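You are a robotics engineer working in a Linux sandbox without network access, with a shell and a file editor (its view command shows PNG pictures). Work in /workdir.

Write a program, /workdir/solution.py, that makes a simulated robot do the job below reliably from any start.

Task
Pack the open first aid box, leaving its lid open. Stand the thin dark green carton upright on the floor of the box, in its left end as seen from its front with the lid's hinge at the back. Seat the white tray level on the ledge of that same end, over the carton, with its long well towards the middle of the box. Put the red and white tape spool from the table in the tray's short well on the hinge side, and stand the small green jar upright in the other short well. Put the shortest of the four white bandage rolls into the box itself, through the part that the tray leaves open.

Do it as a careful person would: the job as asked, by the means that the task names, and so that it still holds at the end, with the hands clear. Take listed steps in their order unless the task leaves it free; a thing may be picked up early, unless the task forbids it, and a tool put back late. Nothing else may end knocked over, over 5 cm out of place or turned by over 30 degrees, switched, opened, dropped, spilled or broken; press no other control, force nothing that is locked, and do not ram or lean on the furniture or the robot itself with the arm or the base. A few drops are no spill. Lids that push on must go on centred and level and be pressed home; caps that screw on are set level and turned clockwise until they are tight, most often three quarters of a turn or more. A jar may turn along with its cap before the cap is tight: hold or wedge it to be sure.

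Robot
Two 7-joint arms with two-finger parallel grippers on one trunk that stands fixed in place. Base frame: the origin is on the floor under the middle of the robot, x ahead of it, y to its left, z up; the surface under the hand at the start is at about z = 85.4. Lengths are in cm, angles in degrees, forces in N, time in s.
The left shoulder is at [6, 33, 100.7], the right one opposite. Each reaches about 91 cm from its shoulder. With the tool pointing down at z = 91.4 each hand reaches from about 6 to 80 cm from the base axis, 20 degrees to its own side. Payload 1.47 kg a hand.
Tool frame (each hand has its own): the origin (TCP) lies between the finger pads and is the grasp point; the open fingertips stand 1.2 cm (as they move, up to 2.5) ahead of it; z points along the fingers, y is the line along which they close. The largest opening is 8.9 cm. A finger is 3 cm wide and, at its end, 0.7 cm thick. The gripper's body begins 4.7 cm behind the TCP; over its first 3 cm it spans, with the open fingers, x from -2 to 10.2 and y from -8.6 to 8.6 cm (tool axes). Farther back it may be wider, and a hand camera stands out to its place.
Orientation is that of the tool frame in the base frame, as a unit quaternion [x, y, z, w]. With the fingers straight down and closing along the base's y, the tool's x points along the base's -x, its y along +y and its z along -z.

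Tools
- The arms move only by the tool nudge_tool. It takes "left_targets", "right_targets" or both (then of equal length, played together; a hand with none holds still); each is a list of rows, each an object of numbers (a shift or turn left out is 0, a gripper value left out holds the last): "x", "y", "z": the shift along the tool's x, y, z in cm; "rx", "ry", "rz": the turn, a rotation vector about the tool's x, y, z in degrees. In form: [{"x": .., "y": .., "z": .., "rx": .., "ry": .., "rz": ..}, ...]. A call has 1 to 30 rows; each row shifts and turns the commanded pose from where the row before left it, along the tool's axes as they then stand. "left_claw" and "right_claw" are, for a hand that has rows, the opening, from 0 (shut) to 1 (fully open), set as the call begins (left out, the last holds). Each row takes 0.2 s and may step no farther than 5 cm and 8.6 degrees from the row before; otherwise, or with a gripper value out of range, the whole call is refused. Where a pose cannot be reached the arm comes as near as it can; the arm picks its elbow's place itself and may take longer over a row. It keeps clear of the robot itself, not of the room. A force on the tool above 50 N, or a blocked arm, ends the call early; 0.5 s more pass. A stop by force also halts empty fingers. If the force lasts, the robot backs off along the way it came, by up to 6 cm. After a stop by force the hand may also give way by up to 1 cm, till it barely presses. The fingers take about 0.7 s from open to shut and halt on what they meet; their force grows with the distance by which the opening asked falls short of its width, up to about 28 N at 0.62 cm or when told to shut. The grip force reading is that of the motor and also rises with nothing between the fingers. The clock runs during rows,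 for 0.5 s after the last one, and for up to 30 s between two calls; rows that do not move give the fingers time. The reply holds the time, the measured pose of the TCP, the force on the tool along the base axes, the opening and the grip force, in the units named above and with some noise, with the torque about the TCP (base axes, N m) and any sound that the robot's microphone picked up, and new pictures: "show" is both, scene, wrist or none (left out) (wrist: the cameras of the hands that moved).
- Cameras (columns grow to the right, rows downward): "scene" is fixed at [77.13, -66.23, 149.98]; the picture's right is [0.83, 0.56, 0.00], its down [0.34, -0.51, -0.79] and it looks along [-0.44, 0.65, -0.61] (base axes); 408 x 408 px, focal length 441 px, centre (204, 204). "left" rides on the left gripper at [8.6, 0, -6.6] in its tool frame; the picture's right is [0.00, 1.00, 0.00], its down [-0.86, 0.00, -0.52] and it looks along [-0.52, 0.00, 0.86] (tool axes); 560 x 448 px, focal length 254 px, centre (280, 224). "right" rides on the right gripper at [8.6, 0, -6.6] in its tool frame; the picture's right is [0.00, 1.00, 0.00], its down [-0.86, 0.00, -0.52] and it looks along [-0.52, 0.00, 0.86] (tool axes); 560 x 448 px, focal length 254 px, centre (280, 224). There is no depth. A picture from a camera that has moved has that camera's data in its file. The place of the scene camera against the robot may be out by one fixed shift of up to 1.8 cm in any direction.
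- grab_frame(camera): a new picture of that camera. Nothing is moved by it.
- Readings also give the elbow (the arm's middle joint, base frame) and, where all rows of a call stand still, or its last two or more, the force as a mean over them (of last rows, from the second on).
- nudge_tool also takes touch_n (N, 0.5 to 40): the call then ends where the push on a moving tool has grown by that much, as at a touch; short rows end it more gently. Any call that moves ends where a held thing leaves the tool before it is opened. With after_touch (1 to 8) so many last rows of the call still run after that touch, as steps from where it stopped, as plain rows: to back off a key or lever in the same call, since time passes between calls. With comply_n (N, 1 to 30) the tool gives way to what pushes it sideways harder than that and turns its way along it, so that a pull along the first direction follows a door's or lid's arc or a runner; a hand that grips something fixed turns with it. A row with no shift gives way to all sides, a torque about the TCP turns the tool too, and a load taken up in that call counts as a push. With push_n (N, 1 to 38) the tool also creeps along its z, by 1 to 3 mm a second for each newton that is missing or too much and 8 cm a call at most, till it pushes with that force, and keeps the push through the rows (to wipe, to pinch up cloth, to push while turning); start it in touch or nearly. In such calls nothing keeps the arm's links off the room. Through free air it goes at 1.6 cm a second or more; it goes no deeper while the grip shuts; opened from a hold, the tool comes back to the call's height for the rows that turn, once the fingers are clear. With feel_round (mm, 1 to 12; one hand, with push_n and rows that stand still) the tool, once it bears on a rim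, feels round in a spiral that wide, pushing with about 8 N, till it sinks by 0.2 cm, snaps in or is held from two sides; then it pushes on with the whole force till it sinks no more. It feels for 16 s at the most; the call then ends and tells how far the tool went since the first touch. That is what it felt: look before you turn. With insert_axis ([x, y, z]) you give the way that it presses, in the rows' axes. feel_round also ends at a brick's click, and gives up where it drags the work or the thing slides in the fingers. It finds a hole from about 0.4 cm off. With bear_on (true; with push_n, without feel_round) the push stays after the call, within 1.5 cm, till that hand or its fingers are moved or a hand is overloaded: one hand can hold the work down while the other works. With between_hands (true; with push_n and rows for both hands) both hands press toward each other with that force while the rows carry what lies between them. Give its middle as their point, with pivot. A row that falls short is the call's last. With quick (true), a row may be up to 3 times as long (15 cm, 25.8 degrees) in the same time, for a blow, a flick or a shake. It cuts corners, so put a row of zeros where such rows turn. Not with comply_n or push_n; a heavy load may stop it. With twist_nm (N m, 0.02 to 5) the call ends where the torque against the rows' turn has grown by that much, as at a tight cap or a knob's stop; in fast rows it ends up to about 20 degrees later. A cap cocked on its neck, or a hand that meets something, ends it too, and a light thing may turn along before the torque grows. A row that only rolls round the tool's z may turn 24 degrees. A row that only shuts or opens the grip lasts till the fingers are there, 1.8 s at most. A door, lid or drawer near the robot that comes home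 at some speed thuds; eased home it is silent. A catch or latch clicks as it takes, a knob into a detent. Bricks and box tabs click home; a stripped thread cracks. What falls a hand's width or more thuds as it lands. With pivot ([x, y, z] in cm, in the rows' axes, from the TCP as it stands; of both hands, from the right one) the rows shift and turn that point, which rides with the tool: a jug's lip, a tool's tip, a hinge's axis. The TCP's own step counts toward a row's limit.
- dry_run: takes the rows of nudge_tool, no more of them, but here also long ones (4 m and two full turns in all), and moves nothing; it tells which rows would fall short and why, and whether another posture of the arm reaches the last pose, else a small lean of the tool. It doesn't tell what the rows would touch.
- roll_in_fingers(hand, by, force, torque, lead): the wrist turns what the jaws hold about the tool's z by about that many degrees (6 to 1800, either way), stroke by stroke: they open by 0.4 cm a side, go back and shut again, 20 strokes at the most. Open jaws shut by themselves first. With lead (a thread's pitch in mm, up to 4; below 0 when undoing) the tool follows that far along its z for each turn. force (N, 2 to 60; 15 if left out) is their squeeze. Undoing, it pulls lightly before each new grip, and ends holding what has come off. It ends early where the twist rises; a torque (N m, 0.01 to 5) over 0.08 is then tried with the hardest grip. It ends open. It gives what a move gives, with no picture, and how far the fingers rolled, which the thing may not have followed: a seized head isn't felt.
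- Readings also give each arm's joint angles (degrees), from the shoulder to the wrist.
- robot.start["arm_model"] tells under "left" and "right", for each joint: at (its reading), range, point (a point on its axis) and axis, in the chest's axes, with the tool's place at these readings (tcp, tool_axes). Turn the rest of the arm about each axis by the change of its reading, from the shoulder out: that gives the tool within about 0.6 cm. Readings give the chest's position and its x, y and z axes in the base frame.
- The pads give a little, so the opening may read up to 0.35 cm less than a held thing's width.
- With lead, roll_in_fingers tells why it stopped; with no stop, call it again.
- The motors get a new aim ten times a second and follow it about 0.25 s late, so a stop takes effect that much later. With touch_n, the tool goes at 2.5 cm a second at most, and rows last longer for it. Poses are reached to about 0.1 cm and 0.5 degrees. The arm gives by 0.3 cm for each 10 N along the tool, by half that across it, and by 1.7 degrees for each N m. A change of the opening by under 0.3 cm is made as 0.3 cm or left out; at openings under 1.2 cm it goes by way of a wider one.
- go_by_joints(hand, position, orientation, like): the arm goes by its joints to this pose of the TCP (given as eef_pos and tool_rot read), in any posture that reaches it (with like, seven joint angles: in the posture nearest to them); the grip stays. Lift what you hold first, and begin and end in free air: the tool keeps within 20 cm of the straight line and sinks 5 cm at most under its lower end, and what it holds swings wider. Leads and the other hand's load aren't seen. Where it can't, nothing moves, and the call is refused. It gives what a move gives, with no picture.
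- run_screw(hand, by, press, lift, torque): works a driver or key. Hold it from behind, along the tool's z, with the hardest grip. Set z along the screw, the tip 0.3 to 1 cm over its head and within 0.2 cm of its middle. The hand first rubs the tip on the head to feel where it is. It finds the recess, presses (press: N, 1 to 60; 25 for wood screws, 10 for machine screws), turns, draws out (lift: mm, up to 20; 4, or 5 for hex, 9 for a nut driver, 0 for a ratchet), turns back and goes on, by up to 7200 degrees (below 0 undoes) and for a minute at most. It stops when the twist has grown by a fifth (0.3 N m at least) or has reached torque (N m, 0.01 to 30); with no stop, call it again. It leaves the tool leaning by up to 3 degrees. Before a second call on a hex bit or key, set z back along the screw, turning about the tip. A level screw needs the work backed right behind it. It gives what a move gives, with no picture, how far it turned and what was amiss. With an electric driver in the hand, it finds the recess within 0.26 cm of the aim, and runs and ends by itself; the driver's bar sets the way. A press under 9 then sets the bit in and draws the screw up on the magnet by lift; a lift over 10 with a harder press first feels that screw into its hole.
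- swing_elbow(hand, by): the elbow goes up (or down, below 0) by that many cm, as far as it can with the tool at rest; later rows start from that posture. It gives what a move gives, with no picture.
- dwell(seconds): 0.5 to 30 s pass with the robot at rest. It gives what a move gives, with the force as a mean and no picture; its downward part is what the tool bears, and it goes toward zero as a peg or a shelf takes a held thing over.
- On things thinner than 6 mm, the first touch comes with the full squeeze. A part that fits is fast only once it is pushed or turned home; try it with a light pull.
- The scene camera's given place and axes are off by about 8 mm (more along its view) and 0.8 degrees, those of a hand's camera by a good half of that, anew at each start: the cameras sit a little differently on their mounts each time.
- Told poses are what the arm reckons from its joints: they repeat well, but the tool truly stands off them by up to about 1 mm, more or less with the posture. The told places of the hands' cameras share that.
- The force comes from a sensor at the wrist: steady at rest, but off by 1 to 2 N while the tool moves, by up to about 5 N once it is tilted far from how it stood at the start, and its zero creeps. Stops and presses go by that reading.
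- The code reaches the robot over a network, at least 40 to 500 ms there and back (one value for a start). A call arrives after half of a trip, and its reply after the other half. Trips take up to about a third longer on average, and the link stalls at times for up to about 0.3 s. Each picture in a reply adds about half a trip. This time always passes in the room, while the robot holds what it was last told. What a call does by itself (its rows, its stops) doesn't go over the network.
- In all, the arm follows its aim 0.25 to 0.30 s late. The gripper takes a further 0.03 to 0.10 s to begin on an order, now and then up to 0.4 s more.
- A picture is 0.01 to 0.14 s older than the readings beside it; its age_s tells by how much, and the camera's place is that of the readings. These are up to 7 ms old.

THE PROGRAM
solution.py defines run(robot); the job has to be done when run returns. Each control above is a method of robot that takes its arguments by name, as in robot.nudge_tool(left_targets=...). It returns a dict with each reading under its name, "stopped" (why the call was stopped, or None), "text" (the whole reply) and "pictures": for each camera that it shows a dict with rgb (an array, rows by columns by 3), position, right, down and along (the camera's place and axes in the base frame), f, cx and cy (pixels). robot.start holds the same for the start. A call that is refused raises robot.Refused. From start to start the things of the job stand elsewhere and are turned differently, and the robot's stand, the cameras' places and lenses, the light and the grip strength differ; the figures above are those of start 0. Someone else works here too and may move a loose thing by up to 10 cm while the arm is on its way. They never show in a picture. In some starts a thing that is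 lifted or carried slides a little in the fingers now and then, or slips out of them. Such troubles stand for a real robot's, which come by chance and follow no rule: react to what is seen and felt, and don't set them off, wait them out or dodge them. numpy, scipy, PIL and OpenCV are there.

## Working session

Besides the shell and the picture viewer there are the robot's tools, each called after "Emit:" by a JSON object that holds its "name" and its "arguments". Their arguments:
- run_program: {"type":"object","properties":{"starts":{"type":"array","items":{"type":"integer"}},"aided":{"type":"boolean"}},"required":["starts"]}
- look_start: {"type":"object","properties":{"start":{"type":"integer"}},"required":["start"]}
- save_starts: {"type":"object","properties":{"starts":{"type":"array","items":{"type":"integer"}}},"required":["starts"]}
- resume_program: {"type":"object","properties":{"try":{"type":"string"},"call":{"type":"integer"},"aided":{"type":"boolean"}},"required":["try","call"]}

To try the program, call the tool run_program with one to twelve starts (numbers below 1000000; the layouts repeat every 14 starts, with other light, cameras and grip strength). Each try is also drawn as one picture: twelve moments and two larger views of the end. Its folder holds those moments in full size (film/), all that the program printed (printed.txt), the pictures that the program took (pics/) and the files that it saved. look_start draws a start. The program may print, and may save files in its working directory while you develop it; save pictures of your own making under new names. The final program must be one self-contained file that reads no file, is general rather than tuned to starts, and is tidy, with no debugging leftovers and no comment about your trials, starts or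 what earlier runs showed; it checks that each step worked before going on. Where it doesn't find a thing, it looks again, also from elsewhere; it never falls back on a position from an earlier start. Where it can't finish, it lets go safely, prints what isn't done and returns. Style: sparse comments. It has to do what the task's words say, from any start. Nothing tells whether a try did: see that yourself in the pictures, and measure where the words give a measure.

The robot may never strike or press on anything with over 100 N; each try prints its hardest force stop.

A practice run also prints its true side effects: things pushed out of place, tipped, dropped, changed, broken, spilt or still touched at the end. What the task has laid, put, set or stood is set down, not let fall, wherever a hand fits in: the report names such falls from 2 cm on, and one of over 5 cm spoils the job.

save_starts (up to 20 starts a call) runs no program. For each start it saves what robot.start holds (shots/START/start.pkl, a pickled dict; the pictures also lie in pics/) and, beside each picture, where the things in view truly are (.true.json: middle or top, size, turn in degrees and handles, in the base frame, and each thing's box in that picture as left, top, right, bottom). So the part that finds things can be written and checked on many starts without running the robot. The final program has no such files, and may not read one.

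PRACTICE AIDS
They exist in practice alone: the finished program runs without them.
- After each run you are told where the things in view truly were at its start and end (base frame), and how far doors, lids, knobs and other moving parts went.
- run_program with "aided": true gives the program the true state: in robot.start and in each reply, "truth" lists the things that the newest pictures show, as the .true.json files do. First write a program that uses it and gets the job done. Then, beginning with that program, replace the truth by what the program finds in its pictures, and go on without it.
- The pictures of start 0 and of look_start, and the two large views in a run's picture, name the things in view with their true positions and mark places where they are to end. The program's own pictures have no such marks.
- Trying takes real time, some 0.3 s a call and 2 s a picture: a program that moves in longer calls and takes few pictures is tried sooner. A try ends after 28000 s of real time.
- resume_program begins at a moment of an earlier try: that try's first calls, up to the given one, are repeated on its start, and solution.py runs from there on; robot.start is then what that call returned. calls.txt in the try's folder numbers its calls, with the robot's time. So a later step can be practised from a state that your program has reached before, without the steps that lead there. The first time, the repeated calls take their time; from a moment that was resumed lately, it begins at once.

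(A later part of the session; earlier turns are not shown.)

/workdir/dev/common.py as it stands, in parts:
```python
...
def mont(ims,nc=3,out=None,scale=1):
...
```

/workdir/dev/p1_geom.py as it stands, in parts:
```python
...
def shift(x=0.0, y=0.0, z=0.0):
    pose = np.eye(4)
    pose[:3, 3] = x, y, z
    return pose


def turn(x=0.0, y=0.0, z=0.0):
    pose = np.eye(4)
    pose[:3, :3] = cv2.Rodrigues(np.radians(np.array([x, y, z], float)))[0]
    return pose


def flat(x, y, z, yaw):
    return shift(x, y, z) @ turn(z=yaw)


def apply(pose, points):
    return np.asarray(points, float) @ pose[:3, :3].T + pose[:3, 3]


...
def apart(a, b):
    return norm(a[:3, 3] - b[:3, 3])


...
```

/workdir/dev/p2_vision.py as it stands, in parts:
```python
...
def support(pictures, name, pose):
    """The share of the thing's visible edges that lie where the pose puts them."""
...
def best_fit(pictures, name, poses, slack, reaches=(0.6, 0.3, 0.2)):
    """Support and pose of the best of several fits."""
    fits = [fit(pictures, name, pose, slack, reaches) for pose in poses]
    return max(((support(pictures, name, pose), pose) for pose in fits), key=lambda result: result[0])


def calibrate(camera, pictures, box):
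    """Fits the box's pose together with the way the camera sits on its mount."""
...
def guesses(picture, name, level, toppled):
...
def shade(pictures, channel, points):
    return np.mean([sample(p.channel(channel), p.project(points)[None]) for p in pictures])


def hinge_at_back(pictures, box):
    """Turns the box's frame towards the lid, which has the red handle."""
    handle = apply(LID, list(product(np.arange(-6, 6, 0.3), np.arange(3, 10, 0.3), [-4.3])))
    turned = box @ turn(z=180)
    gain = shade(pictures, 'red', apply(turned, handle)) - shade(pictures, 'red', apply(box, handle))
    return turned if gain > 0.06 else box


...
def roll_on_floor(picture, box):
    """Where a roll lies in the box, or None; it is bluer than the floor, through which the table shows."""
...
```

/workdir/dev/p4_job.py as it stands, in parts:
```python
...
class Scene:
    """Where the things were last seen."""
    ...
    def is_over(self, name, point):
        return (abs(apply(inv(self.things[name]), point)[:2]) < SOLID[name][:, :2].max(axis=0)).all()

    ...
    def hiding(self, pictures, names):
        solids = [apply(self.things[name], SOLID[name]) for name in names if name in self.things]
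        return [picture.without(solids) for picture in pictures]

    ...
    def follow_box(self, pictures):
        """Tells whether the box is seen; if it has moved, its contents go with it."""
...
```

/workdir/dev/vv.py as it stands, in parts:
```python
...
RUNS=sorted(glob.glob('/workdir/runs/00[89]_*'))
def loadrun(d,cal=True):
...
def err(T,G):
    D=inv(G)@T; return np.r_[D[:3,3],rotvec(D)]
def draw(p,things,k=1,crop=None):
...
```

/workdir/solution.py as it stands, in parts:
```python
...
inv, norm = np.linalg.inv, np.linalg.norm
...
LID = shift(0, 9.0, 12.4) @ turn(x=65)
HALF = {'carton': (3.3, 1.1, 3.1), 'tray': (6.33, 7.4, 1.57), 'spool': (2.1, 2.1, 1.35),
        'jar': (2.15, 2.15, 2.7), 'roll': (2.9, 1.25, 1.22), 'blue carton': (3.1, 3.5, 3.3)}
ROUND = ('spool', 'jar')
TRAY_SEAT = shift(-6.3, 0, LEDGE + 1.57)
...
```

```bash
cd /workdir/dev; cat p4_job.py
```

```text
# ---------------------------------------------------------------- scene

class Scene:
    """Where the things were last seen."""

    def __init__(self):
        self.table = 85.4
        self.things = {}
        self.clutter = cKDTree(np.zeros((0, 3)))

    def in_box(self, name):
        return inv(self.things['box']) @ self.things[name]

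    def is_over(self, name, point):
        return (abs(apply(inv(self.things[name]), point)[:2]) < SOLID[name][:, :2].max(axis=0)).all()

    def levels(self, point):
        """Heights on which a thing may rest, that under the point first."""
        tops = {name: self.things[name][2, 3] + top for name, top in
                (('tray', TRAY_FLOOR), ('blue carton', HALF['blue carton'][2]), ('box', FLOOR)) if name in self.things}
        under = [top for name, top in tops.items() if self.is_over(name, point)]
        return [max(under, default=self.table), self.table, *tops.values()]

    def hiding(self, pictures, names):
        solids = [apply(self.things[name], SOLID[name]) for name in names if name in self.things]
        return [picture.without(solids) for picture in pictures]

    def clearance(self, points, ignore=None):
        return min((thing_distance(name, apply(inv(pose), points)).min()
                    for name, pose in self.things.items() if name != ignore), default=np.inf)

    def follow_box(self, pictures):
        """Tells whether the box is seen; if it has moved, its contents go with it."""
        box, pictures = self.things['box'], self.hiding(pictures, HALF)
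        before = support(pictures, 'box', box)
        after, pose = best_fit(pictures, 'box', [box], (0.3, 0.3, 0, 0, 0, 1))
        if after < 0.7:
            others = [g for picture in pictures for g in guesses(picture, 'box', self.table, False)]
            others = [g if g[:3, 0] @ box[:3, 0] > 0 else g @ turn(z=180) for g in others if apart(g, box) < 13]
            after, pose = best_fit(pictures, 'box', [pose] + others, (1, 1, 0, 0, 0, 5))
        if after > max(before + 0.06, 0.7):
            for name, thing in [item for item in self.things.items() if self.is_over('box', item[1][:3, 3])]:
                self.things[name] = pose @ inv(box) @ thing
        return max(before, after) > 0.5

    def sight(self, name, pictures):
        """Updates a thing from the pictures; tells whether they show it."""
        box = self.things['box']
        last = self.things.get(name, np.eye(4))
        if self.is_over('box', last[:3, 3]):
            self.follow_box(pictures)
            box, last = self.things['box'], self.things[name]
        if COLOUR[name] == 'white':
            pose = find(self.hiding(pictures, ['box']), name, [self.table])
        else:
            pose = find(pictures, name, self.levels(last[:3, 3]), toppled=True)
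        if name == 'tray':
            starts = [start @ shift(z=z) for start in (box @ TRAY_SEAT, last) for z in (0, 1.5, 3)]
            score, loose = best_fit(self.hiding(pictures, ROUND), name, starts, (1, 1, 1, 6, 6, 3), (0.9, 0.5, 0.3, 0.2))
            if score > (0.55 if pose is None else support(pictures, name, pose) + 0.1):
                pose = loose
        if name == 'roll' and pose is None:
            lying = [roll_on_floor(p, box) for p in self.hiding(pictures, ('tray', 'blue carton', 'jar'))]
            pose = next((pose for pose in lying if pose is not None), None)
        if pose is None:
            return False
        self.things[name] = top_by_print(pictures, pose) if name == 'carton' and tilt(pose) > 45 else pose
        self.clutter = white_clutter(self.hiding(pictures, ('box', 'tray')), name, pose, self.table)
        return True

    def is_packed(self, name):
        pose = self.in_box(name)
        if name == 'roll':
            return beyond_ledge(pose[:3, 3]) < 0 and pose[2, 3] < LEDGE
        if name == 'tray':
            off = inv(TRAY_SEAT) @ pose
            return (abs(off[:3, 3]) < (0.7, 0.5, 0.45)).all() and norm(rotvec(off)) < 3.5
        if name == 'carton':
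            return tilt(pose) < 10 and (abs(pose[:3, 3] - CARTON_PLACE) < (2.5, 2.5, 0.7)).all()
        pose = inv(self.things['tray']) @ self.things[name]
        return tilt(pose) < 10 and (abs(pose[:3, 3] - WELLS[name]) < (2.5, 1.6, 0.7)).all()


# ---------------------------------------------------------------- planning

Grip = namedtuple('Grip', 'width approach hold release')
GRIPS = {'carton': Grip(2.2, 5.5, 1.55, 2.9), 'tray': Grip(0.28, 3.0, 0, 2.0), 'spool': Grip(4.1, 6.5, 3.4, 4.8),
         'jar': Grip(4.2, 7.0, 3.4, 4.95), 'roll': Grip(2.2, 3.0, 1.3, 2.9)}
LYING_CARTON_GRIP = Grip(6.55, 8.6, 6.05, 7.6)
ROLL_SLOPE = 30


def grip_for(name, pose):
    return LYING_CARTON_GRIP if name == 'carton' and tilt(pose) > 45 else GRIPS[name]


def sine(angle):
    return abs(np.sin(np.radians(angle)))


def grasps(name, pose):
    """Tool poses from which to take the thing."""
    back = shift(z=-fingertip(grip_for(name, pose).width))
    if tilt(pose) > 45:
        # Taken at a slant from its top's side, it can be stood up by a quarter turn.
        options = []
        for top, lean in product([pose[:3, 2]] + [-pose[:3, 2]] * (name == 'spool'), (35, 42, 48, 55)):
            tips = pose[:3, 3] + (0, 0, max(0.4 + 1.5 * sine(lean) - HALF[name][1], -0.5))
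            tips += top * max(0.6 + 1.5 * sine(90 - lean) - HALF[name][2], -0.3)
            options += [pointing(tips, heading(-top), lean) @ back, pointing(tips, heading(top), -lean) @ back]
        return options
    x, height, yaws, pitches = {'carton': (0, 3.4, (0, 180), (0, 10, 20, -10, 30)),
                                'tray': (0, 0.7, (0, 180), (0, 10, -10, 20)),
                                'spool': (0, 0.35, range(0, 360, 15), (10, 20, 30)),
                                'jar': (0, 0.8, range(0, 360, 15), (10, 20, 30)),
                                'roll': (-0.5, 0.3, (0, 180), (ROLL_SLOPE + 10,))}[name]
    return [pose @ turn(z=yaw) @ pointing((x, 0, height + 1.5 * sine(pitch) - HALF[name][2]), 0, pitch) @ back
            for yaw, pitch in product(yaws, pitches)]


def goals(scene, name, in_hand, spot):
    """Poses in which the thing may be let go: on that spot of the table or, with none, where it belongs."""
    facing = turn(z=-heading(np.cross(in_hand[1, :3], (0, 0, -1))))
    box = scene.things['box']
    if spot is not None:
        return [flat(*spot, scene.table + HALF[name][2], yaw) for yaw in range(0, 360, 15)]
    if name == 'carton':
        return [box @ flat(*CARTON_PLACE, yaw) @ facing for yaw in (0, 20, -20, 40)]
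    if name == 'tray':
        return [box @ TRAY_SEAT @ shift(0.15)]
    if name == 'roll':
        # Lowered nose first, so that the hand's knuckles and camera stay clear of the ledge and rim.
        return [box @ flat(x, y, FLOOR + 2.3, yaw) @ turn(y=ROLL_SLOPE) @ facing
                for x, y, yaw in product((7.4, 8.1, 8.6), np.arange(-3.2, 3.3, 0.4), range(-48, 49, 8))]
    return [scene.things['tray'] @ flat(*WELLS[name], yaw) @ facing for yaw in (90, 75, 105, -90)]


def hover(scene, name, tool, in_hand):
    """The tool's pose above a place, with the load clear of the box's rim or of the things on the table."""
    height = RIM + 2 if scene.is_over('box', (tool @ in_hand)[:3, 3]) else 8.5
    return shift(z=scene.table + height - apply(tool @ in_hand, SOLID[name])[:, 2].min()) @ tool


def crowding(scene, name, points, wanted):
    """The cost of bringing these points straight down between the other things."""
    room = scene.clearance(np.vstack([points + (0, 0, z) for z in (0, 2, 4, 7)]), name)
    return 2 * max(wanted - room, 0) ** 2 if room > -0.3 else np.inf


def tool_cost(scene, arm, name, tool, opening, above):
    cost = arm.strain(tool) + arm.strain(above)
    if cost == np.inf:
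        return cost
    points = apply(tool, hand_points(opening))
    return cost + crowding(scene, name, points, 1.5) if points[:, 2].min() > scene.table + 0.1 else np.inf


def plan_release(scene, arm, name, grip, in_hand, spot):
    """Cost and tool pose of the best way to set the thing down."""
    best = np.inf, None
    for goal in goals(scene, name, in_hand, spot):
        tool = goal @ inv(in_hand)
        cost = tool_cost(scene, arm, name, tool, grip.release, hover(scene, name, tool, in_hand))
        if cost < best[0] and (name != 'tray' or spot is not None):
            cost += crowding(scene, name, apply(goal, SOLID[name]), 0.4)
        if cost < best[0]:
            best = cost, tool
    return best


def plan_grasp(scene, arms, name, spot):
    """The arm and tool pose that suit both taking the thing and setting it down; the first arm is preferred."""
    pose, options = scene.things[name], []
    grip = grip_for(name, pose)
    for arm, tool in product(arms, grasps(name, pose)):
        cost = tool_cost(scene, arm, name, tool, grip.approach, shift(z=8) @ tool)
        cost += 0.5 * max(2 - scene.clutter.query(apply(tool, hand_points(grip.approach)))[0].min(), 0) ** 2
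        cost += (180 - tilt(tool)) / 100 + abs(arm.split(tool)[5]) / 500 + 2 * (arm is not arms[0])
        options.append((cost, arm, tool))
    least, best = np.inf, None
    for cost, arm, tool in sorted(options, key=lambda option: option[0]):
        if cost < least:
            cost += plan_release(scene, arm, name, grip, inv(tool) @ pose, spot)[0]
        if cost < least:
            least, best = cost, (arm, tool)
    return best


def plan_route(scene, arm, goal, points, ignore):
    """Stations of the lowest way to the goal on which these points of the tool pass over everything."""
    best = -np.inf, None
    for height, detour in product(np.arange(8, 40, 1.5), (0, 8)):
        stations = [shift(z=max(scene.table + height - pose[2, 3], 0)) @ pose for pose in (arm.pose, goal)]
        if detour:
            stations.insert(1, shift(-detour) @ arm.join((arm.split(stations[0]) + arm.split(stations[1])) / 2))
        path = stations[:1] + [pose for a, b in zip(stations, stations[1:]) for pose in arm.between(a, b, 2.5, 10)]
        swept = np.vstack([apply(pose, points) for pose in path])
        room = min(scene.clearance(swept, ignore), swept[:, 2].min() - scene.table - 5.5, 2.5)
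        score = room - 0.01 * (height + detour) - 1.5 * (max(map(arm.strain, path[1:])) == np.inf)
        if score > best[0]:
            best = score, stations + [goal]
        if score > 1.6:
            break
    return best[1]


def plan_view(scene, arm, point, offset, twists):
    """Cost and tool pose for looking at the point from about that offset."""
    best, out = (np.inf, None), unit((point - arm.shoulder) * (1, 1, 0))
    for back, twist in product((0, 3, 6, 9, 12, 16, 20, 26), twists):
        ray = offset - back * out
        axis = np.cross((0, 0, 1), ray)
        tool = (shift(*point + ray) @ turn(*unit(axis) * heading((ray[2], norm(axis))))
                @ pointing((0, 0, 0), heading(out) + twist, 15) @ shift(-8.7, 0, 6.6))
        cost = 2 * arm.strain(tool) + back / 5 + abs(twist - twists[0]) / 50
        points = apply(tool, hand_points(OPEN))
        if cost < best[0] and scene.clearance(points) > 2.5 and points[:, 2].min() > scene.table + 9:
            best = cost, tool
    return best


# ---------------------------------------------------------------- the job

ORDER = ('carton', 'tray', 'spool', 'jar', 'roll')
CLOSE_VIEWS = [((1, 2, 24), (-8, -3, 24)), ((-4, 15, 21), (-4, -15, 21)), ((-17, 0, 21), (0, 0, 35))]
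WIDE_VIEWS = (0, 0, 35), (-12, 0, 33)


class Job:
    def __init__(self, robot):
        readings = dict(robot.start)
        self.troubles = Trouble, robot.Refused
        self.arm, self.idle = Arm(robot, 'right', readings), Arm(robot, 'left', readings)
        self.scene = Scene()
        self.spots = {}
        self.held = self.grip = self.in_hand = None

    # moving

    def travel(self, goal, opening=None):
        arm = self.arm
        points = hand_points(max(arm.opening, opening or 0))
        if self.held:
            points = np.vstack([points, apply(self.in_hand, SOLID[self.held])])
        for _ in range(2):
            if arm.move(*plan_route(self.scene, arm, goal, points, self.held),
                        step=2.2 if self.held else 4, opening=opening):
                raise Trouble('the arm was stopped on its way')
            if arm.is_at(goal):
                return
        raise Trouble('the arm fell short')

    def withdraw(self):
        """Lifts the hand straight up until it has room to open."""
        for height in range(0, 22, 2):
            pose = shift(z=height) @ self.arm.pose
            points = apply(pose, np.vstack([hand_points(OPEN), hand_points(self.arm.opening)]))
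            lowest = RIM if self.scene.things and self.scene.is_over('box', pose[:3, 3]) else 6
            if self.scene.clearance(points) > 1.5 and points[:, 2].min() > self.scene.table + lowest + 1:
                break
        if height:
            self.arm.move(pose, step=2)

    def rest_pose(self, arm):
        return pointing((33, 40 * arm.side, self.scene.table + 29), -20 * arm.side, 0)

    def park(self):
        self.travel(self.rest_pose(self.arm), OPEN)
        if self.arm.is_askew():
            self.arm.straighten(self.rest_pose(self.arm))

    def use(self, arm):
        if arm is not self.arm:
            self.park()
            self.arm, self.idle = self.idle, self.arm

    # looking

    def look(self, point, offsets):
        """Pictures of the point, taken with the arm that gets there more easily."""
        plans = {arm: [plan_view(self.scene, arm, point, np.array(offset), (0, 45, -45)) for offset in offsets]
                 for arm in (self.arm, self.idle)}
        self.use(min(plans, key=lambda arm: sum(min(cost, 9) for cost, _ in plans[arm]) + 3 * (arm is self.idle)))
        pictures = []
        for _, tool in plans[self.arm]:
            if tool is not None:
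                self.travel(tool, OPEN)
                pictures.append(self.arm.picture())
        return pictures

    def study_box(self):
        """Finds the box and calibrates this arm's camera on it; returns the pictures."""
        arm, scene = self.arm, self.scene
        for x, y in ((45, 12), (38, 0), (42, 28)):
            self.travel(pointing((x, y * arm.side, scene.table + 39), 0, 30), OPEN)
            pictures = [arm.picture()]
            arm.camera.gain = wood_gain(pictures[0].raw)
            score, box = best_fit(pictures, 'box', guesses(pictures[0], 'box', scene.table, False), (1, 1, 1, 0, 0, 3))
            if score < 0.55:
                continue
            scene.things['box'] = box = hinge_at_back(pictures, box)
            for twist, back in ((70, 0), (0, 9), (-70, 0)):
                _, tool = plan_view(scene, arm, apply(box, (0, 0, 10)), np.array([-back, 0, 28]), [twist * arm.side])
                if tool is not None:
                    self.travel(tool)
                    pictures.append(arm.picture())
            box = calibrate(arm.camera, pictures, box)
            if min(support([picture], 'box', box) for picture in pictures) > 0.55:
                scene.things['box'], scene.table = box, box[2, 3]
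                return pictures
        raise Trouble('the box was not found')

    def survey(self):
        for arm in (self.idle, self.arm):
            if not arm.straighten(self.rest_pose(arm)):
                arm.move(self.rest_pose(arm))
        pictures = self.study_box()
        self.use(self.idle)
        pictures += self.study_box()
        scene = self.scene
        found = {name: find(scene.hiding(pictures, ['box']), name, [scene.table]) for name in ORDER}
        found['blue carton'] = find(pictures, 'blue carton', [scene.table + FLOOR])
        scene.things.update({name: pose for name, pose in found.items() if pose is not None})

    def locate(self, name):
        """Looks where the thing was last, then from other sides, then over the whole table."""
        scene = self.scene
        looks = [(scene.things[name][:3, 3], offsets) for offsets in CLOSE_VIEWS] if name in scene.things else []
        looks += [(np.array([x, y, scene.table]), WIDE_VIEWS) for y, x in product((20, -5, -30), (38, 58))]
        for point, offsets in looks:
            pictures = self.look(point, offsets)
            if pictures and scene.sight(name, pictures):
                return
        raise Trouble('it was not found')

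    def follow(self, name, within):
        """Refines the thing's pose from where the hand is."""
        before, pictures = self.scene.things[name], [self.arm.picture()]
        spin = 0 if name in ROUND and tilt(before) < 45 else 3
        score, pose = best_fit(pictures, name, [before], (0.3, 0.3, 0, 0, 0, spin))
        if score < 0.4 or apart(pose, before) > within:
            raise Trouble('it is no longer where it was seen')
        self.scene.things[name] = pose
        return pose

    # handling

    def pick(self, name, tool):
        arm, pose = self.arm, self.scene.things[name]
        grip, grasp = grip_for(name, pose), inv(pose) @ tool
        self.travel(shift(z=7) @ tool, grip.approach)
        tool = self.follow(name, 1.2) @ grasp
        arm.move(shift(z=5) @ tool, tool, step=1, touch=6)
        if not arm.is_at(tool, 0.5):
            raise Trouble('the fingers met something on the way down')
        pose = self.follow(name, 0.8)
        arm.grip(grip.hold)
        self.held, self.grip, self.in_hand = name, grip, inv(grasp)
        self.in_hand[[0, 2], 3] = (inv(arm.pose) @ pose)[[0, 2], 3]
        self.check_hold()

    def check_hold(self):
        if self.arm.squeeze < 3 or not self.grip.width / 2 < self.arm.opening < self.grip.width + 0.6:
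            raise Slipped('it is not between the fingers')

    def review(self):
        """Checks the box, and how the tray hangs in the fingers, before going in."""
        scene, pictures = self.scene, [self.arm.picture()]
        pose = self.arm.pose @ self.in_hand
        if self.held == 'tray':
            score, seen = best_fit(pictures, 'tray', [shift(z=-z) @ pose for z in (0, 0.7, 1.4)], (0.3, 0.3, 0.7, 2, 2, 1))
            if score > 0.45:
                pose, self.in_hand = seen, inv(self.arm.pose) @ seen
        scene.things[self.held] = pose
        if not scene.follow_box(pictures):
            raise Trouble('the box is no longer where it was seen')

    def go_above(self, spot):
        _, tool = plan_release(self.scene, self.arm, self.held, self.grip, self.in_hand, spot)
        if tool is None:
            raise Trouble('there is no way to set it down')
        above = hover(self.scene, self.held, tool, self.in_hand)
        if not self.arm.is_at(above, 0.3):
            self.travel(above)
        self.check_hold()
        return above, tool

    def set_down(self, spot=None):
        arm = self.arm
        above, tool = self.go_above(spot)
        if spot is None:
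            self.review()
            above, tool = self.go_above(spot)
        arm.move(above, shift(z=1.4) @ tool, step=1, touch=4)
        # An early touch counts only if it is felt a second time.
        for _ in range(2):
            if arm.pose[2, 3] - tool[2, 3] > 0.4:
                arm.move(shift(z=-0.5) @ tool, step=0.17, touch=2.5)
        if arm.pose[2, 3] - tool[2, 3] > 1.8:
            raise Trouble('it met something on the way down')
        self.let_go()

    def let_go(self):
        self.scene.things[self.held] = self.arm.pose @ self.in_hand
        self.held = None
        self.arm.grip(max(self.grip.release, self.arm.opening + 0.6))
        self.withdraw()

    def recover(self, trouble):
        """Leaves the hand empty and in free air; what it still holds goes back on the table."""
        name = self.held
        if name and not isinstance(trouble, Slipped):
            try:
                self.set_down(self.spots[name])
            except Slipped:
                pass
        if self.held:
            point = (self.arm.pose @ self.in_hand)[:3, 3]
            self.let_go()
            self.scene.things[name][2, 3] = self.scene.levels(point)[name == 'tray'] + HALF[name][2]
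        self.withdraw()

    def attempt(self, name):
        scene = self.scene
        pose = scene.things[name]
        on_table = not scene.is_over('box', pose[:3, 3])
        if on_table or name not in self.spots:
            self.spots[name] = pose[:2, 3]
        # What has toppled, or cannot be taken in a way that fits into the box, is first stood on the table anew.
        for spot in [None] * bool(tilt(pose) < 45) + [self.spots[name]]:
            plan = plan_grasp(scene, (self.arm, self.idle), name, spot)
            if plan:
                self.use(plan[0])
                self.pick(name, plan[1])
                return self.set_down(spot)
        raise Trouble('the hand cannot get at it')

    def pack(self, name, attempts=6):
        """Works on the thing until it is seen in its place."""
        for left in range(attempts, -1, -1):
            try:
                if self.arm.is_askew():
                    self.park()
                self.locate(name)
                if self.scene.is_packed(name):
                    return
                if left:
                    self.attempt(name)
            except self.troubles as trouble:
                print(f'{name}: {trouble}')
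                self.recover(trouble)
        raise Trouble(f'the {name} could not be packed')

    def finish(self):
        """Lowers what is still held until it touches, and takes the hand away."""
        try:
            if self.held:
                self.arm.move(shift(z=self.scene.table + 3 - self.arm.pose[2, 3]) @ self.arm.pose, step=0.3, touch=3)
                self.let_go()
            self.withdraw()
            self.park()
        except self.troubles as trouble:
            print(f'The hand could not be taken away: {trouble}')

    def run(self):
        to_do = list(ORDER)
        try:
            self.survey()
            for name in ORDER:
                self.pack(name)
                to_do.remove(name)
            pictures = self.look(self.scene.things['tray'][:3, 3], CLOSE_VIEWS[0])
            to_do = [name for name in ('tray', *ROUND)
                     if not (self.scene.sight(name, pictures) and self.scene.is_packed(name))]
            for name in list(to_do):
                self.pack(name)
                to_do.remove(name)
        except self.troubles as trouble:
            print(f'Stopped: {trouble}')
        self.finish()
        print(f'Not packed: {", ".join(to_do)}' if to_do else 'The box is packed.')


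def run(robot):
    Job(robot).run()
```

```bash
cd /workdir/dev; cat t3.py; cat t10.py; cat common.py; cat mock.py; ls ../runs
```

```text
import vv
from vv import *
E=[]
for d in RUNS:
    ps,C=loadrun(d,False); t0=time.time()
    p=ps[0]; B=fit([p],'box',search_outline(p,RIM_OUTSIDE,85.4,np.arange(-180,0,3.),1)[0],(1,1,1,0,0,3))
    cal=[p for p in ps if p.tag in('cal','survey')]
    B=calibrate(cal,B); E.append(err(B,p.P['box'])[[0,1,2,5]])
    print(d[-8:],E[-1],np.array([support([p],'box',B) for p in cal]),round(time.time()-t0,1))
    pickle.dump(({h:C[h].mount for h in C},B),open(d+'/cal.pkl','wb'))
print(np.mean(E,0),np.std(E,0))
import vv
from vv import *
from multiprocessing import Pool
def one(d):
    ps,C=loadrun(d); z=ps[0].B[2,3]; o=[]
    for mode in(0,1):
      for n in HALF:
        if mode==0: q=[p for p in ps if p.tag in('cal','survey')]
        else: q=[p for p in ps if p.tag in(n+' above',n+' pre')][-2:]
        if not q: continue
        G=q[-1].P[n]; vv.DEBUG=[]; t0=time.time()
        if n!='blue carton': q=[p.without([apply(p.B,SOLID['box'])]) for p in q]
        T=find(q,n,[z+.3*(n=='blue carton')],mode==1)
        def ok(T): return apart(T,G)<1 and tilt(T)<10 and (n in ROUND or abs(wrap(err(T,G)[5]*(1 if n=='tray' else 2)))<15)
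        good=max([s for s,T in vv.DEBUG if ok(T)]+[0]); bad=max([s for s,T in vv.DEBUG if not ok(T)]+[0])
        o.append((f'{n} {mode}',np.r_[(T-G)[:3,3],0 if n in ROUND else wrap(2*err(T,G)[5])/2,good,bad,time.time()-t0] if T is not None else np.r_[9,9,9,9,good,bad,0]))
    return o
R=Pool(2).map(one,RUNS)
for i,(k,_) in enumerate(R[0]):
    v=np.array([r[i][1] for r in R]); print(f'{k:14}','maxerr',abs(v[:,:4]).max(0),'good',np.sort(v[:,4])[[0,1,7]],'bad',np.sort(v[:,5])[[7,-2,-1]],'margin',(v[:,4]-v[:,5]).min().round(2),'t',v[:,6].mean().round(1))
import pickle, json, numpy as np, cv2, glob, os
def load(s):
    return pickle.load(open(f'/workdir/shots/{s}/start.pkl','rb'))
def truth(s):
    T={}
    for c in ('scene','left','right'):
        for t in json.load(open(f'/workdir/shots/{s}/pics/000_{c}.true.json'))['things']:
            T.setdefault(t['name'],t)
    return T
def save(p,rgb): cv2.imwrite(p,np.ascontiguousarray(rgb[...,::-1]) if rgb.ndim==3 else rgb)
def mont(ims,nc=3,out=None,scale=1):
    h=max(i.shape[0] for i in ims); w=max(i.shape[1] for i in ims)
    nr=(len(ims)+nc-1)//nc
    M=np.zeros((nr*h,nc*w,3),np.uint8)
    for k,i in enumerate(ims):
        if i.ndim==2: i=np.dstack([i]*3)
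        M[k//nc*h:k//nc*h+i.shape[0],k%nc*w:k%nc*w+i.shape[1]]=i
    if scale!=1: M=cv2.resize(M,None,fx=scale,fy=scale,interpolation=cv2.INTER_AREA if scale<1 else cv2.INTER_CUBIC)
    if out: save(out,M)
    return M
def rd(p): return cv2.imread(p)[...,::-1].copy()
def lab(im,t):
    im=im.copy(); cv2.putText(im,str(t),(4,16),0,0.5,(255,255,0),1,cv2.LINE_AA); return im
def rundir(n): return glob.glob(f'/workdir/runs/{int(n):03d}_*')[0]
def pic(run,k,cam=None):
    f=sorted(glob.glob(rundir(run)+f'/pics/{k:03d}_{cam or "*"}.png'))[0]
    d=json.load(open(f[:-4]+'.json')); d={a:np.array(b) if isinstance(b,list) else b for a,b in d.items()}
    d['rgb']=rd(f); d['name']=os.path.basename(f)[4:-4]; return d
def proj(p,X):
    q=(X-p['position'])@np.c_[p['right'],p['down'],p['along']]
    return q[...,:2]/q[...,2:]*p['f']+[p['cx']-.5,p['cy']-.5]
def rect(p,c,yaw,z,w,h,k=30,grid=True):
    u,v=np.meshgrid((np.arange(w*k)+.5)/k-w/2,h/2-(np.arange(h*k)+.5)/k)
    a=np.radians(yaw)
    X=np.dstack([c[0]+u*np.cos(a)-v*np.sin(a),c[1]+u*np.sin(a)+v*np.cos(a),u*0+z])
    im=cv2.remap(p['rgb'],proj(p,X).astype('f4'),None,cv2.INTER_CUBIC)
    if grid: im[::k,::k]=(255,0,0); im[h*k//2,::3]=(0,255,0); im[::3,w*k//2]=(0,255,0)
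    return im
import sys,time,copy,os; sys.path.insert(0,'/workdir')
from solution import *
import common
class Mock:
    class Refused(Exception): pass
    def __init__(s,n):
        s.start=common.load(n); s.start['truth']=list(common.truth(n).values()); s.r=copy.deepcopy(s.start); s.r['stopped']=None
        s.A={h:Arm(s,h,s.r) for h in('left','right')}
    def set(s,h,T):
        if s.A[h].strain(T)==np.inf: print('STRAIN',h,s.A[h].split(T).round())
        s.r[h+'_eef_pos']=list(T[:3,3]); s.r[h+'_tool_rot']=list(Rotation.from_matrix(T[:3,:3]).as_quat())
    def nudge_tool(s,**k):
        for h in s.A:
            if h+'_claw' in k:
                w=k[h+'_claw']*8.9; s.r[h+'_gripper_width']=w+.6*(w<8); s.r[h+'_finger_force']=15
            for r in k.get(h+'_targets',[]):
                v=np.array([r.get(a,0) for a in('x','y','z','rx','ry','rz')]); assert norm(v[:3])<5 and norm(v[3:])<8.6
                s.set(h,s.A[h].pose@shift(*v[:3])@turn(*v[3:])); s.r['time']+=.2
        s.r['time']+=.6
        return dict(s.r)
    def go_by_joints(s,hand,position,orientation,like): s.r[hand+'_eef_pos']=position; s.r[hand+'_tool_rot']=orientation; return dict(s.r)
    def grab_frame(s,camera): return dict(truth=[],pictures={})
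os.chdir('/tmp')
for n in range(14):
    m=Mock(n); t=time.time(); run(m); print('\nstart',n,m.r['time'],time.time()-t)
002_start3
003_start2
004_start3
005_start3
006_start12
006_start2
006_start5
006_start7
007_start0
007_start1
007_start4
007_start6
007_start8
007_start9
008_start0
008_start1
008_start2
008_start4
008_start8
009_start10
009_start11
009_start13
009_start17
009_start19
009_start21
009_start26
009_start6
009_start9
```

```bash
cd /workdir/dev; cat > t12.py <<'E'
import vv
from vv import *
from multiprocessing import Pool
def one(d):
    ps,C=loadrun(d,False); t0=time.time(); o=[]
    for h in ('right','left'):
        cal=[p for p in ps if p.tag in('cal','survey') and p.hand==h]
        p=cal[0]
        s,B=best_fit([p],'box',guesses(p,'box',85.4,False),(1,1,1,0,0,3))
        B2=hinge_at_back([p],B)
        handle = apply(LID, list(product(np.arange(-6, 6, 0.3), np.arange(3, 10, 0.3), [-4.3])))
        g=shade([p],'red',apply(B,handle)),shade([p],'red',apply(B@turn(z=180),handle))
        B=calibrate(C[h],cal,B2)
        o.append(np.r_[s,g,err(B,p.P['box'])[[0,1,2,5]],min(support([p],'box',B) for p in cal),len(cal)])
    return o,time.time()-t0
R=Pool(2).map(one,RUNS)
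for d,(o,t) in zip(RUNS,R): print(d[-8:],o[0],o[1],round(t,1))
E
python t12.py
```

```text
8_start0 [ 0.92  0.08  0.   -0.05  0.06  0.07  0.64  0.92  4.  ] [ 0.86  0.08  0.   -0.04 -0.04 -0.13  0.36  0.85  4.  ] 1.7
8_start1 [ 0.83  0.06  0.    0.03 -0.07  0.01 -0.1   0.84  4.  ] [ 0.89  0.06  0.    0.01 -0.14 -0.04  0.21  0.92  4.  ] 1.7
8_start2 [ 0.89  0.04  0.    0.01 -0.02  0.03  0.16  0.87  4.  ] [ 0.93  0.05  0.    0.02 -0.03  0.04 -0.01  0.91  4.  ] 1.7
8_start4 [ 0.95  0.07  0.   -0.07 -0.03  0.04 -0.28  0.93  4.  ] [ 0.94  0.07  0.    0.04  0.02 -0.04 -0.28  0.93  4.  ] 1.7
8_start8 [ 0.91  0.07  0.    0.   -0.09 -0.13 -0.13  0.89  4.  ] [ 0.9   0.07  0.   -0.02  0.   -0.04  0.22  0.91  4.  ] 1.6
_start10 [ 0.85  0.08  0.   -0.06 -0.11  0.02 -0.37  0.87  4.  ] [ 0.85  0.07  0.   -0.05  0.02  0.   -0.06  0.84  4.  ] 1.7
_start11 [ 0.83  0.07  0.   -0.06 -0.09  0.01 -0.05  0.84  4.  ] [ 0.96  0.07  0.   -0.01 -0.08 -0.01  0.17  0.93  4.  ] 1.7
_start13 [ 0.91  0.08  0.    0.06  0.01 -0.05 -0.45  0.9   4.  ] [ 0.86  0.07  0.    0.09 -0.    0.   -0.26  0.83  4.  ] 1.7
_start17 [ 0.96  0.07  0.   -0.03 -0.04  0.03 -0.16  0.93  4.  ] [ 0.87  0.08  0.    0.05 -0.02  0.14 -0.31  0.82  4.  ] 1.7
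_start19 [ 0.9   0.02  0.   -0.07 -0.09 -0.01 -0.14  0.92  4.  ] [ 0.87  0.04  0.   -0.06 -0.02  0.04 -0.2   0.88  4.  ] 1.8
_start21 [ 0.94  0.07  0.   -0.01 -0.06 -0.02 -0.09  0.93  4.  ] [ 0.9   0.07  0.   -0.04 -0.08  0.02  0.06  0.89  4.  ] 1.7
_start26 [ 0.93  0.04  0.   -0.01  0.    0.02  0.08  0.88  4.  ] [ 0.76  0.02  0.    0.02  0.03 -0.03  0.05  0.76  4.  ] 1.7
9_start6 [ 0.9   0.06  0.   -0.05  0.02  0.06 -0.07  0.88  4.  ] [0.92 0.06 0.   0.01 0.04 0.01 0.07 0.92 4.  ] 1.7
9_start9 [ 0.95  0.08  0.   -0.07 -0.09  0.01 -0.17  0.92  4.  ] [ 0.94  0.07  0.   -0.08 -0.07 -0.02 -0.18  0.93  4.  ] 1.7
```

```bash
cd /workdir/dev; cat > t13.py <<'E'
import vv
from vv import *
from multiprocessing import Pool
def mk(p):
    s=Scene(); s.table=p.B[2,3]; s.things=dict(p.P); s.things['box']=p.B; return s
def one(d):
    ps,C=loadrun(d); o={}
    tag=lambda t:[p for p in ps if p.tag==t]
    lid=apply(LID,list(product(np.arange(-11,11),np.arange(2,16),[-3])))
    o['lid']=[shade([p],'white',apply(p.B@turn(z=a),lid)) for p in tag('survey') for a in(0,180)]
    # roll on floor
    o['roll+']=[]
    for p in tag('end')+tag('roll after'):
        s=mk(p); T=roll_on_floor(s.hiding([p],('tray','blue carton','jar'))[0],p.B)
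        o['roll+'].append(9 if T is None else apart(T,p.P['roll']))
    o['roll-']=[]
    for p in tag('cal')+tag('tray after')+tag('spool after')+tag('jar after'):
        s=mk(p); T=roll_on_floor(s.hiding([p],('tray','blue carton','jar'))[0],p.B)
        o['roll-'].append(T is not None)
    o['tray-']=[]
    for p in tag('cal')[:3]+tag('carton after')+tag('tray after')+tag('end'):
        s=mk(p); starts=[p.B@TRAY_SEAT@shift(z=z) for z in(0,1.5,3)]
        o['tray-'].append(best_fit(s.hiding([p],ROUND),'tray',starts,(1,1,1,6,6,3),(0.9,.5,.3,.2))[0])
    for ph in('pre','down'):
      o[ph]=[]; o[ph+' e']=[]
      for n in ORDER:
        p=tag(n+' '+ph)[-1]; sc,T=best_fit([p],n,[p.P[n]],(.3,.3,0,0,0,0 if n in ROUND else 3)); o[ph].append(sc); o[ph+' e'].append(apart(T,p.P[n]))
    o['hover']=[]
    for n in ORDER:
        p=tag(n+' hover')[-1]; s=mk(p); q=s.hiding([p],HALF)
        a,T=best_fit(q,'box',[p.B],(.3,.3,0,0,0,1))
        o['hover']+=[support(q,'box',p.B),a,apart(T,p.B)]
    return o
R=Pool(2).map(one,RUNS)
for k in R[0]:
    print(k)
    for r in R: print('  ',np.array(r[k],float))
E
python t13.py
```

```text
lid
   [0.06 0.25 0.03 0.15]
   [0.02 0.12 0.01 0.06]
   [0.04 0.11 0.03 0.03]
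   [0.17 0.18 0.08 0.3 ]
   [0.06 0.28 0.05 0.32]
   [0.05 0.14 0.02 0.06]
   [0.05 0.37 0.04 0.33]
   [0.04 0.36 0.03 0.34]
   [0.09 0.3  0.04 0.09]
   [0.04 0.07 0.01 0.04]
   [0.1  0.32 0.07 0.17]
   [0.06 0.21 0.02 0.12]
   [0.08 0.33 0.02 0.26]
   [0.05 0.15 0.05 0.11]
roll+
   [0.74 0.59]
   [0.8  0.45]
   [0.89 0.84]
   [0.94 0.43]
   [0.97 0.43]
   [0.83 0.85]
   [0.87 9.  ]
   [0.86 0.4 ]
   [0.82 0.43]
   [0.91 0.38]
   [0.9  0.31]
   [0.93 0.26]
   [0.89 0.48]
   [0.99 0.36]
roll-
   [0. 0. 0. 0. 0. 0. 0. 0. 0.]
   [0. 0. 0. 0. 0. 0. 0. 0. 0.]
   [0. 0. 0. 0. 0. 0. 0. 0. 0.]
   [0. 0. 0. 0. 0. 0. 0. 0. 0.]
   [0. 0. 0. 0. 0. 0. 0. 0. 0.]
   [0. 0. 0. 0. 0. 0. 0. 0. 0.]
   [0. 0. 0. 0. 0. 0. 0. 0. 0.]
   [0. 0. 0. 0. 0. 0. 0. 0. 0.]
   [0. 0. 0. 0. 0. 0. 0. 0. 0.]
   [0. 0. 0. 0. 0. 0. 0. 0. 0.]
   [0. 0. 0. 0. 0. 0. 0. 0. 0.]
   [0. 0. 0. 0. 0. 0. 0. 0. 0.]
   [0. 0. 0. 0. 0. 0. 0. 0. 0.]
   [0. 0. 0. 0. 0. 0. 0. 0. 0.]
tray-
   [0.46 0.43 0.45 0.39 0.82 0.86]
   [0.56 0.53 0.55 0.45 0.81 0.86]
   [0.51 0.42 0.45 0.48 0.77 0.88]
   [0.5  0.44 0.54 0.42 0.76 0.87]
   [0.43 0.4  0.45 0.46 0.73 0.88]
   [0.45 0.41 0.49 0.41 0.75 0.86]
   [0.53 0.47 0.55 0.44 0.71 0.87]
   [0.45 0.47 0.42 0.43 0.71 0.84]
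   [0.46 0.43 0.45 0.4  0.71 0.87]
   [0.49 0.41 0.5  0.5  0.77 0.87]
   [0.45 0.39 0.44 0.42 0.8  0.84]
   [0.5  0.43 0.45 0.41 0.75 0.75]
   [0.46 0.41 0.48 0.45 0.66 0.85]
   [0.42 0.41 0.43 0.43 0.76 0.84]
pre
   [1.   0.83 1.   0.98 0.96]
   [1.   0.88 1.   1.   0.98]
   [1.   0.88 1.   0.98 0.98]
   [0.86 0.89 1.   0.95 0.98]
   [0.89 0.78 1.   0.91 1.  ]
   [0.96 0.8  1.   1.   0.95]
   [0.91 0.87 1.   0.93 1.  ]
   [0.91 0.75 1.   0.95 1.  ]
   [0.88 0.82 1.   0.91 1.  ]
   [0.88 0.92 1.   1.   0.98]
   [0.86 0.93 1.   0.88 1.  ]
   [0.86 0.95 1.   0.95 1.  ]
   [0.98 0.88 1.   1.   0.98]
   [0.95 0.88 1.   0.93 0.98]
pre e
   [0.1  0.08 0.05 0.12 0.27]
   [0.04 0.04 0.01 0.06 0.24]
   [0.06 0.04 0.03 0.01 0.22]
   [0.03 0.11 0.03 0.08 0.28]
   [0.16 0.06 0.12 0.07 0.15]
   [0.02 0.04 0.15 0.09 0.37]
   [0.03 0.03 0.07 0.02 0.24]
   [0.12 0.11 0.07 0.04 0.19]
   [0.05 0.14 0.07 0.05 0.19]
   [0.03 0.09 0.11 0.02 0.15]
   [0.02 0.03 0.08 0.04 0.15]
   [0.11 0.08 0.06 0.08 0.22]
   [0.02 0.08 0.09 0.03 0.3 ]
   [0.02 0.07 0.02 0.05 0.18]
down
   [0.84 0.86 1.   0.89 0.97]
   [1.   0.87 1.   0.93 0.97]
   [0.86 0.83 1.   0.96 0.94]
   [0.91 0.76 1.   1.   0.94]
   [0.86 0.75 1.   0.91 0.94]
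   [0.86 0.75 1.   0.91 0.91]
   [1.   0.88 1.   0.91 0.91]
   [0.86 0.79 1.   0.84 1.  ]
   [0.88 0.83 1.   0.91 0.94]
   [0.84 0.94 1.   0.93 0.91]
   [0.88 0.88 1.   0.88 0.97]
   [0.96 0.93 1.   0.89 1.  ]
   [0.86 0.84 1.   0.95 0.97]
   [0.98 0.89 1.   0.82 0.94]
down e
   [0.08 0.08 0.03 0.07 0.28]
   [0.04 0.02 0.   0.06 0.16]
   [0.12 0.03 0.02 0.02 0.21]
   [0.03 0.11 0.04 0.11 0.24]
   [0.12 0.04 0.15 0.09 0.16]
   [0.1  0.05 0.14 0.14 0.36]
   [0.05 0.05 0.06 0.03 0.28]
   [0.1  0.08 0.07 0.06 0.16]
   [0.11 0.13 0.03 0.04 0.16]
   [0.11 0.06 0.1  0.01 0.15]
   [0.07 0.05 0.09 0.04 0.15]
   [0.06 0.06 0.06 0.12 0.21]
   [0.03 0.09 0.08 0.08 0.27]
   [0.04 0.03 0.01 0.03 0.13]
hover
   [0.92 0.93 0.04 0.8  0.8  0.16 0.76 0.86 0.11 0.81 0.94 0.07 0.78 0.87 0.07]
   [0.96 0.97 0.03 0.73 0.73 0.06 0.86 0.88 0.06 0.92 0.96 0.04 0.86 0.86 0.06]
   [0.96 0.95 0.03 0.96 0.96 0.03 0.85 0.87 0.04 0.94 0.93 0.04 0.8  0.84 0.06]
   [0.95 0.96 0.06 1.   1.   0.   0.88 0.87 0.   0.86 0.94 0.05 0.77 0.88 0.09]
   [0.95 0.95 0.06 0.99 0.99 0.01 0.82 0.85 0.03 0.86 0.92 0.02 0.76 0.88 0.11]
   [0.92 0.96 0.07 0.98 0.96 0.03 0.36 0.73 0.17 0.74 0.92 0.08 0.76 0.91 0.09]
   [0.93 0.95 0.06 1.   1.   0.02 0.85 0.86 0.04 0.96 0.99 0.03 0.86 0.86 0.03]
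   [0.87 0.95 0.04 0.5  0.49 0.07 0.81 0.86 0.08 0.86 0.87 0.03 0.85 0.86 0.03]
   [0.96 0.96 0.06 0.89 1.   0.05 0.8  0.86 0.08 0.83 0.92 0.08 0.85 0.86 0.03]
   [0.69 0.96 0.09 0.64 0.98 0.09 0.88 0.89 0.02 0.96 0.97 0.03 0.82 0.87 0.08]
   [0.96 0.96 0.02 1.   1.   0.01 0.76 0.84 0.1  0.87 0.95 0.05 0.82 0.87 0.05]
   [0.88 0.96 0.03 0.96 0.96 0.02 0.69 0.92 0.12 0.77 0.91 0.08 0.84 0.85 0.05]
   [0.96 0.95 0.06 0.56 0.69 0.07 0.63 0.85 0.12 0.92 0.95 0.05 0.79 0.86 0.09]
   [0.96 0.97 0.03 0.6  0.6  0.05 0.79 0.9  0.05 0.95 0.97 0.03 0.82 0.89 0.07]
```

```bash
cd /workdir/dev; cat > t14.py <<'E'
import vv
from vv import *
from multiprocessing import Pool
def mk(p):
    s=Scene(); s.table=p.B[2,3]; s.things=dict(p.P); s.things['box']=p.B; return s
def one(d):
    ps,C=loadrun(d); o={}; rng=np.random.default_rng(1)
    tag=lambda t:[p for p in ps if p.tag==t]
    for n in ORDER:
        o[n]=[]
        for r in(1.5,4,9):
            p=tag(n+' hover')[-1]; s=mk(p); a=rng.uniform(0,6.28); M=p.B@flat(r*np.cos(a),r*np.sin(a),0,rng.uniform(-10,10))@inv(p.B)
            for k in list(s.things):
                if k!=n and (k=='box' or mk(p).is_over('box',s.things[k][:3,3])): s.things[k]=M@s.things[k]
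            b=support(s.hiding([p],HALF),'box',s.things['box'])
            ok=s.follow_box([p]); o[n]+=[b,ok,apart(s.things['box'],p.B)]
    return o
R=Pool(2).map(one,RUNS)
for k in R[0]:
    print(k)
    for r in R: print('  ',np.array(r[k],float))
ps,C=loadrun(RUNS[7]); p=[p for p in ps if p.tag=='tray hover'][-1]; s=mk(p)
ps,C=loadrun(RUNS[5]); p2=[p for p in ps if p.tag=='spool hover'][-1]; s2=mk(p2)
mont([draw(s.hiding([p],HALF)[0],[('box',p.B)]),draw(s2.hiding([p2],HALF)[0],[('box',p2.B)])],2,'v/a.png')
E
python t14.py
```

```text
carton
   [0.07 1.   0.04 0.06 1.   0.04 0.12 1.   0.05]
   [0.08 1.   0.03 0.08 1.   0.03 0.09 1.   0.03]
   [0.08 1.   0.03 0.11 1.   0.03 0.12 1.   0.03]
   [0.07 1.   0.06 0.11 1.   0.06 0.11 1.   0.06]
   [0.06 1.   0.06 0.06 1.   0.06 0.1  1.   0.06]
   [0.09 1.   0.07 0.1  1.   0.07 0.17 1.   0.07]
   [0.04 1.   0.06 0.07 1.   0.06 0.09 0.   9.  ]
   [0.06 1.   0.04 0.09 1.   0.06 0.06 1.   0.05]
   [0.06 1.   0.06 0.1  1.   0.06 0.1  1.   0.06]
   [0.13 1.   0.09 0.15 1.   0.09 0.15 1.   0.09]
   [0.08 1.   0.02 0.11 1.   0.03 0.11 1.   0.02]
   [0.06 1.   0.03 0.08 1.   0.03 0.08 0.   9.  ]
   [0.04 1.   0.08 0.06 1.   0.06 0.13 1.   0.06]
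   [0.11 1.   0.03 0.14 1.   0.03 0.17 1.   0.03]
tray
   [0.02 1.   3.08 0.1  0.   4.   0.17 0.   9.  ]
   [0.   0.   1.5  0.08 0.   4.   0.12 0.   9.  ]
   [0.05 1.   8.86 0.12 0.   4.   0.2  1.   1.07]
   [0.07 1.   5.05 0.09 1.   4.   0.12 1.   9.  ]
   [0.02 0.   1.5  0.06 0.   4.   0.15 0.   9.  ]
   [0.05 1.   8.56 0.18 0.   4.   0.12 0.   9.  ]
   [0.03 1.   3.12 0.11 1.   3.12 0.04 1.   3.12]
   [0.   0.   1.5  0.1  0.   4.   0.04 0.   9.  ]
   [0.01 1.   1.43 0.12 0.   4.   0.14 1.   9.  ]
   [0.08 1.   7.37 0.12 0.   4.   0.13 0.   9.  ]
   [0.01 0.   1.5  0.1  0.   4.   0.   1.   9.  ]
   [0.01 0.   1.5  0.09 0.   4.   0.13 0.   9.  ]
   [0.07 0.   1.5  0.09 0.   4.   0.06 0.   9.  ]
   [0.08 0.   1.5  0.11 0.   4.   0.09 0.   9.  ]
spool
   [0.12 0.   1.5  0.07 0.   4.   0.1  0.   9.  ]
   [0.22 0.   1.5  0.19 0.   4.   0.14 0.   9.  ]
   [0.1  0.   1.5  0.08 0.   4.   0.06 0.   9.  ]
   [0.13 0.   1.5  0.11 0.   4.   0.09 0.   9.  ]
   [0.09 0.   1.5  0.05 0.   4.   0.   0.   9.  ]
   [0.15 0.   1.5  0.05 0.   4.   0.   0.   9.  ]
   [0.2  0.   1.5  0.18 0.   4.   0.08 0.   9.  ]
   [0.1  0.   1.5  0.08 0.   4.   0.04 0.   9.  ]
   [0.12 0.   1.5  0.07 0.   4.   0.04 0.   9.  ]
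   [0.12 0.   1.5  0.1  0.   4.   0.05 0.   9.  ]
   [0.11 0.   1.5  0.11 0.   4.   0.1  0.   9.  ]
   [0.17 0.   1.5  0.07 0.   4.   0.01 0.   9.  ]
   [0.16 0.   1.5  0.14 0.   4.   0.08 0.   9.  ]
   [0.16 0.   1.5  0.09 0.   4.   0.1  0.   9.  ]
jar
   [0.13 1.   0.06 0.08 0.   4.   0.13 0.   9.  ]
   [0.22 1.   0.02 0.2  1.   4.   0.28 1.   9.  ]
   [0.15 0.   1.5  0.13 1.   0.03 0.14 1.   9.  ]
   [0.17 1.   0.06 0.12 1.   0.05 0.18 1.   9.  ]
   [0.12 1.   0.05 0.08 1.   4.   0.13 1.   9.  ]
   [0.14 1.   0.07 0.07 0.   4.   0.13 0.   9.  ]
   [0.22 1.   0.03 0.16 1.   0.06 0.25 0.   9.  ]
   [0.16 1.   0.03 0.07 1.   4.   0.14 0.   9.  ]
   [0.14 1.   0.07 0.07 1.   4.   0.1  0.   9.  ]
   [0.17 1.   0.05 0.07 1.   4.   0.11 0.   9.  ]
   [0.1  1.   0.28 0.08 0.   4.   0.15 0.   9.  ]
   [0.13 1.   0.06 0.11 1.   4.   0.18 1.   9.  ]
   [0.19 1.   0.04 0.16 1.   0.05 0.18 1.   9.  ]
   [0.11 1.   0.22 0.06 0.   4.   0.13 0.   9.  ]
roll
   [0.18 1.   0.09 0.04 1.   0.07 0.06 0.   9.  ]
   [0.21 1.   0.06 0.16 1.   0.05 0.26 0.   9.  ]
   [0.24 1.   0.07 0.11 1.   0.06 0.12 0.   9.  ]
   [0.21 1.   0.1  0.08 1.   0.09 0.18 1.   9.  ]
   [0.18 1.   0.11 0.04 1.   0.11 0.08 1.   0.13]
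   [0.18 1.   0.09 0.06 1.   0.09 0.08 1.   0.09]
   [0.21 1.   0.03 0.14 1.   0.03 0.2  1.   0.03]
   [0.19 1.   0.03 0.06 1.   0.03 0.06 0.   9.  ]
   [0.21 1.   0.04 0.02 1.   0.04 0.06 0.   9.  ]
   [0.17 1.   0.09 0.03 1.   0.08 0.06 0.   9.  ]
   [0.18 1.   0.05 0.03 1.   0.05 0.14 0.   9.  ]
   [0.21 1.   0.05 0.08 1.   0.05 0.15 0.   9.  ]
   [0.21 1.   0.09 0.09 1.   0.09 0.2  1.   0.09]
   [0.18 1.   0.07 0.03 1.   0.07 0.08 0.   9.  ]
```

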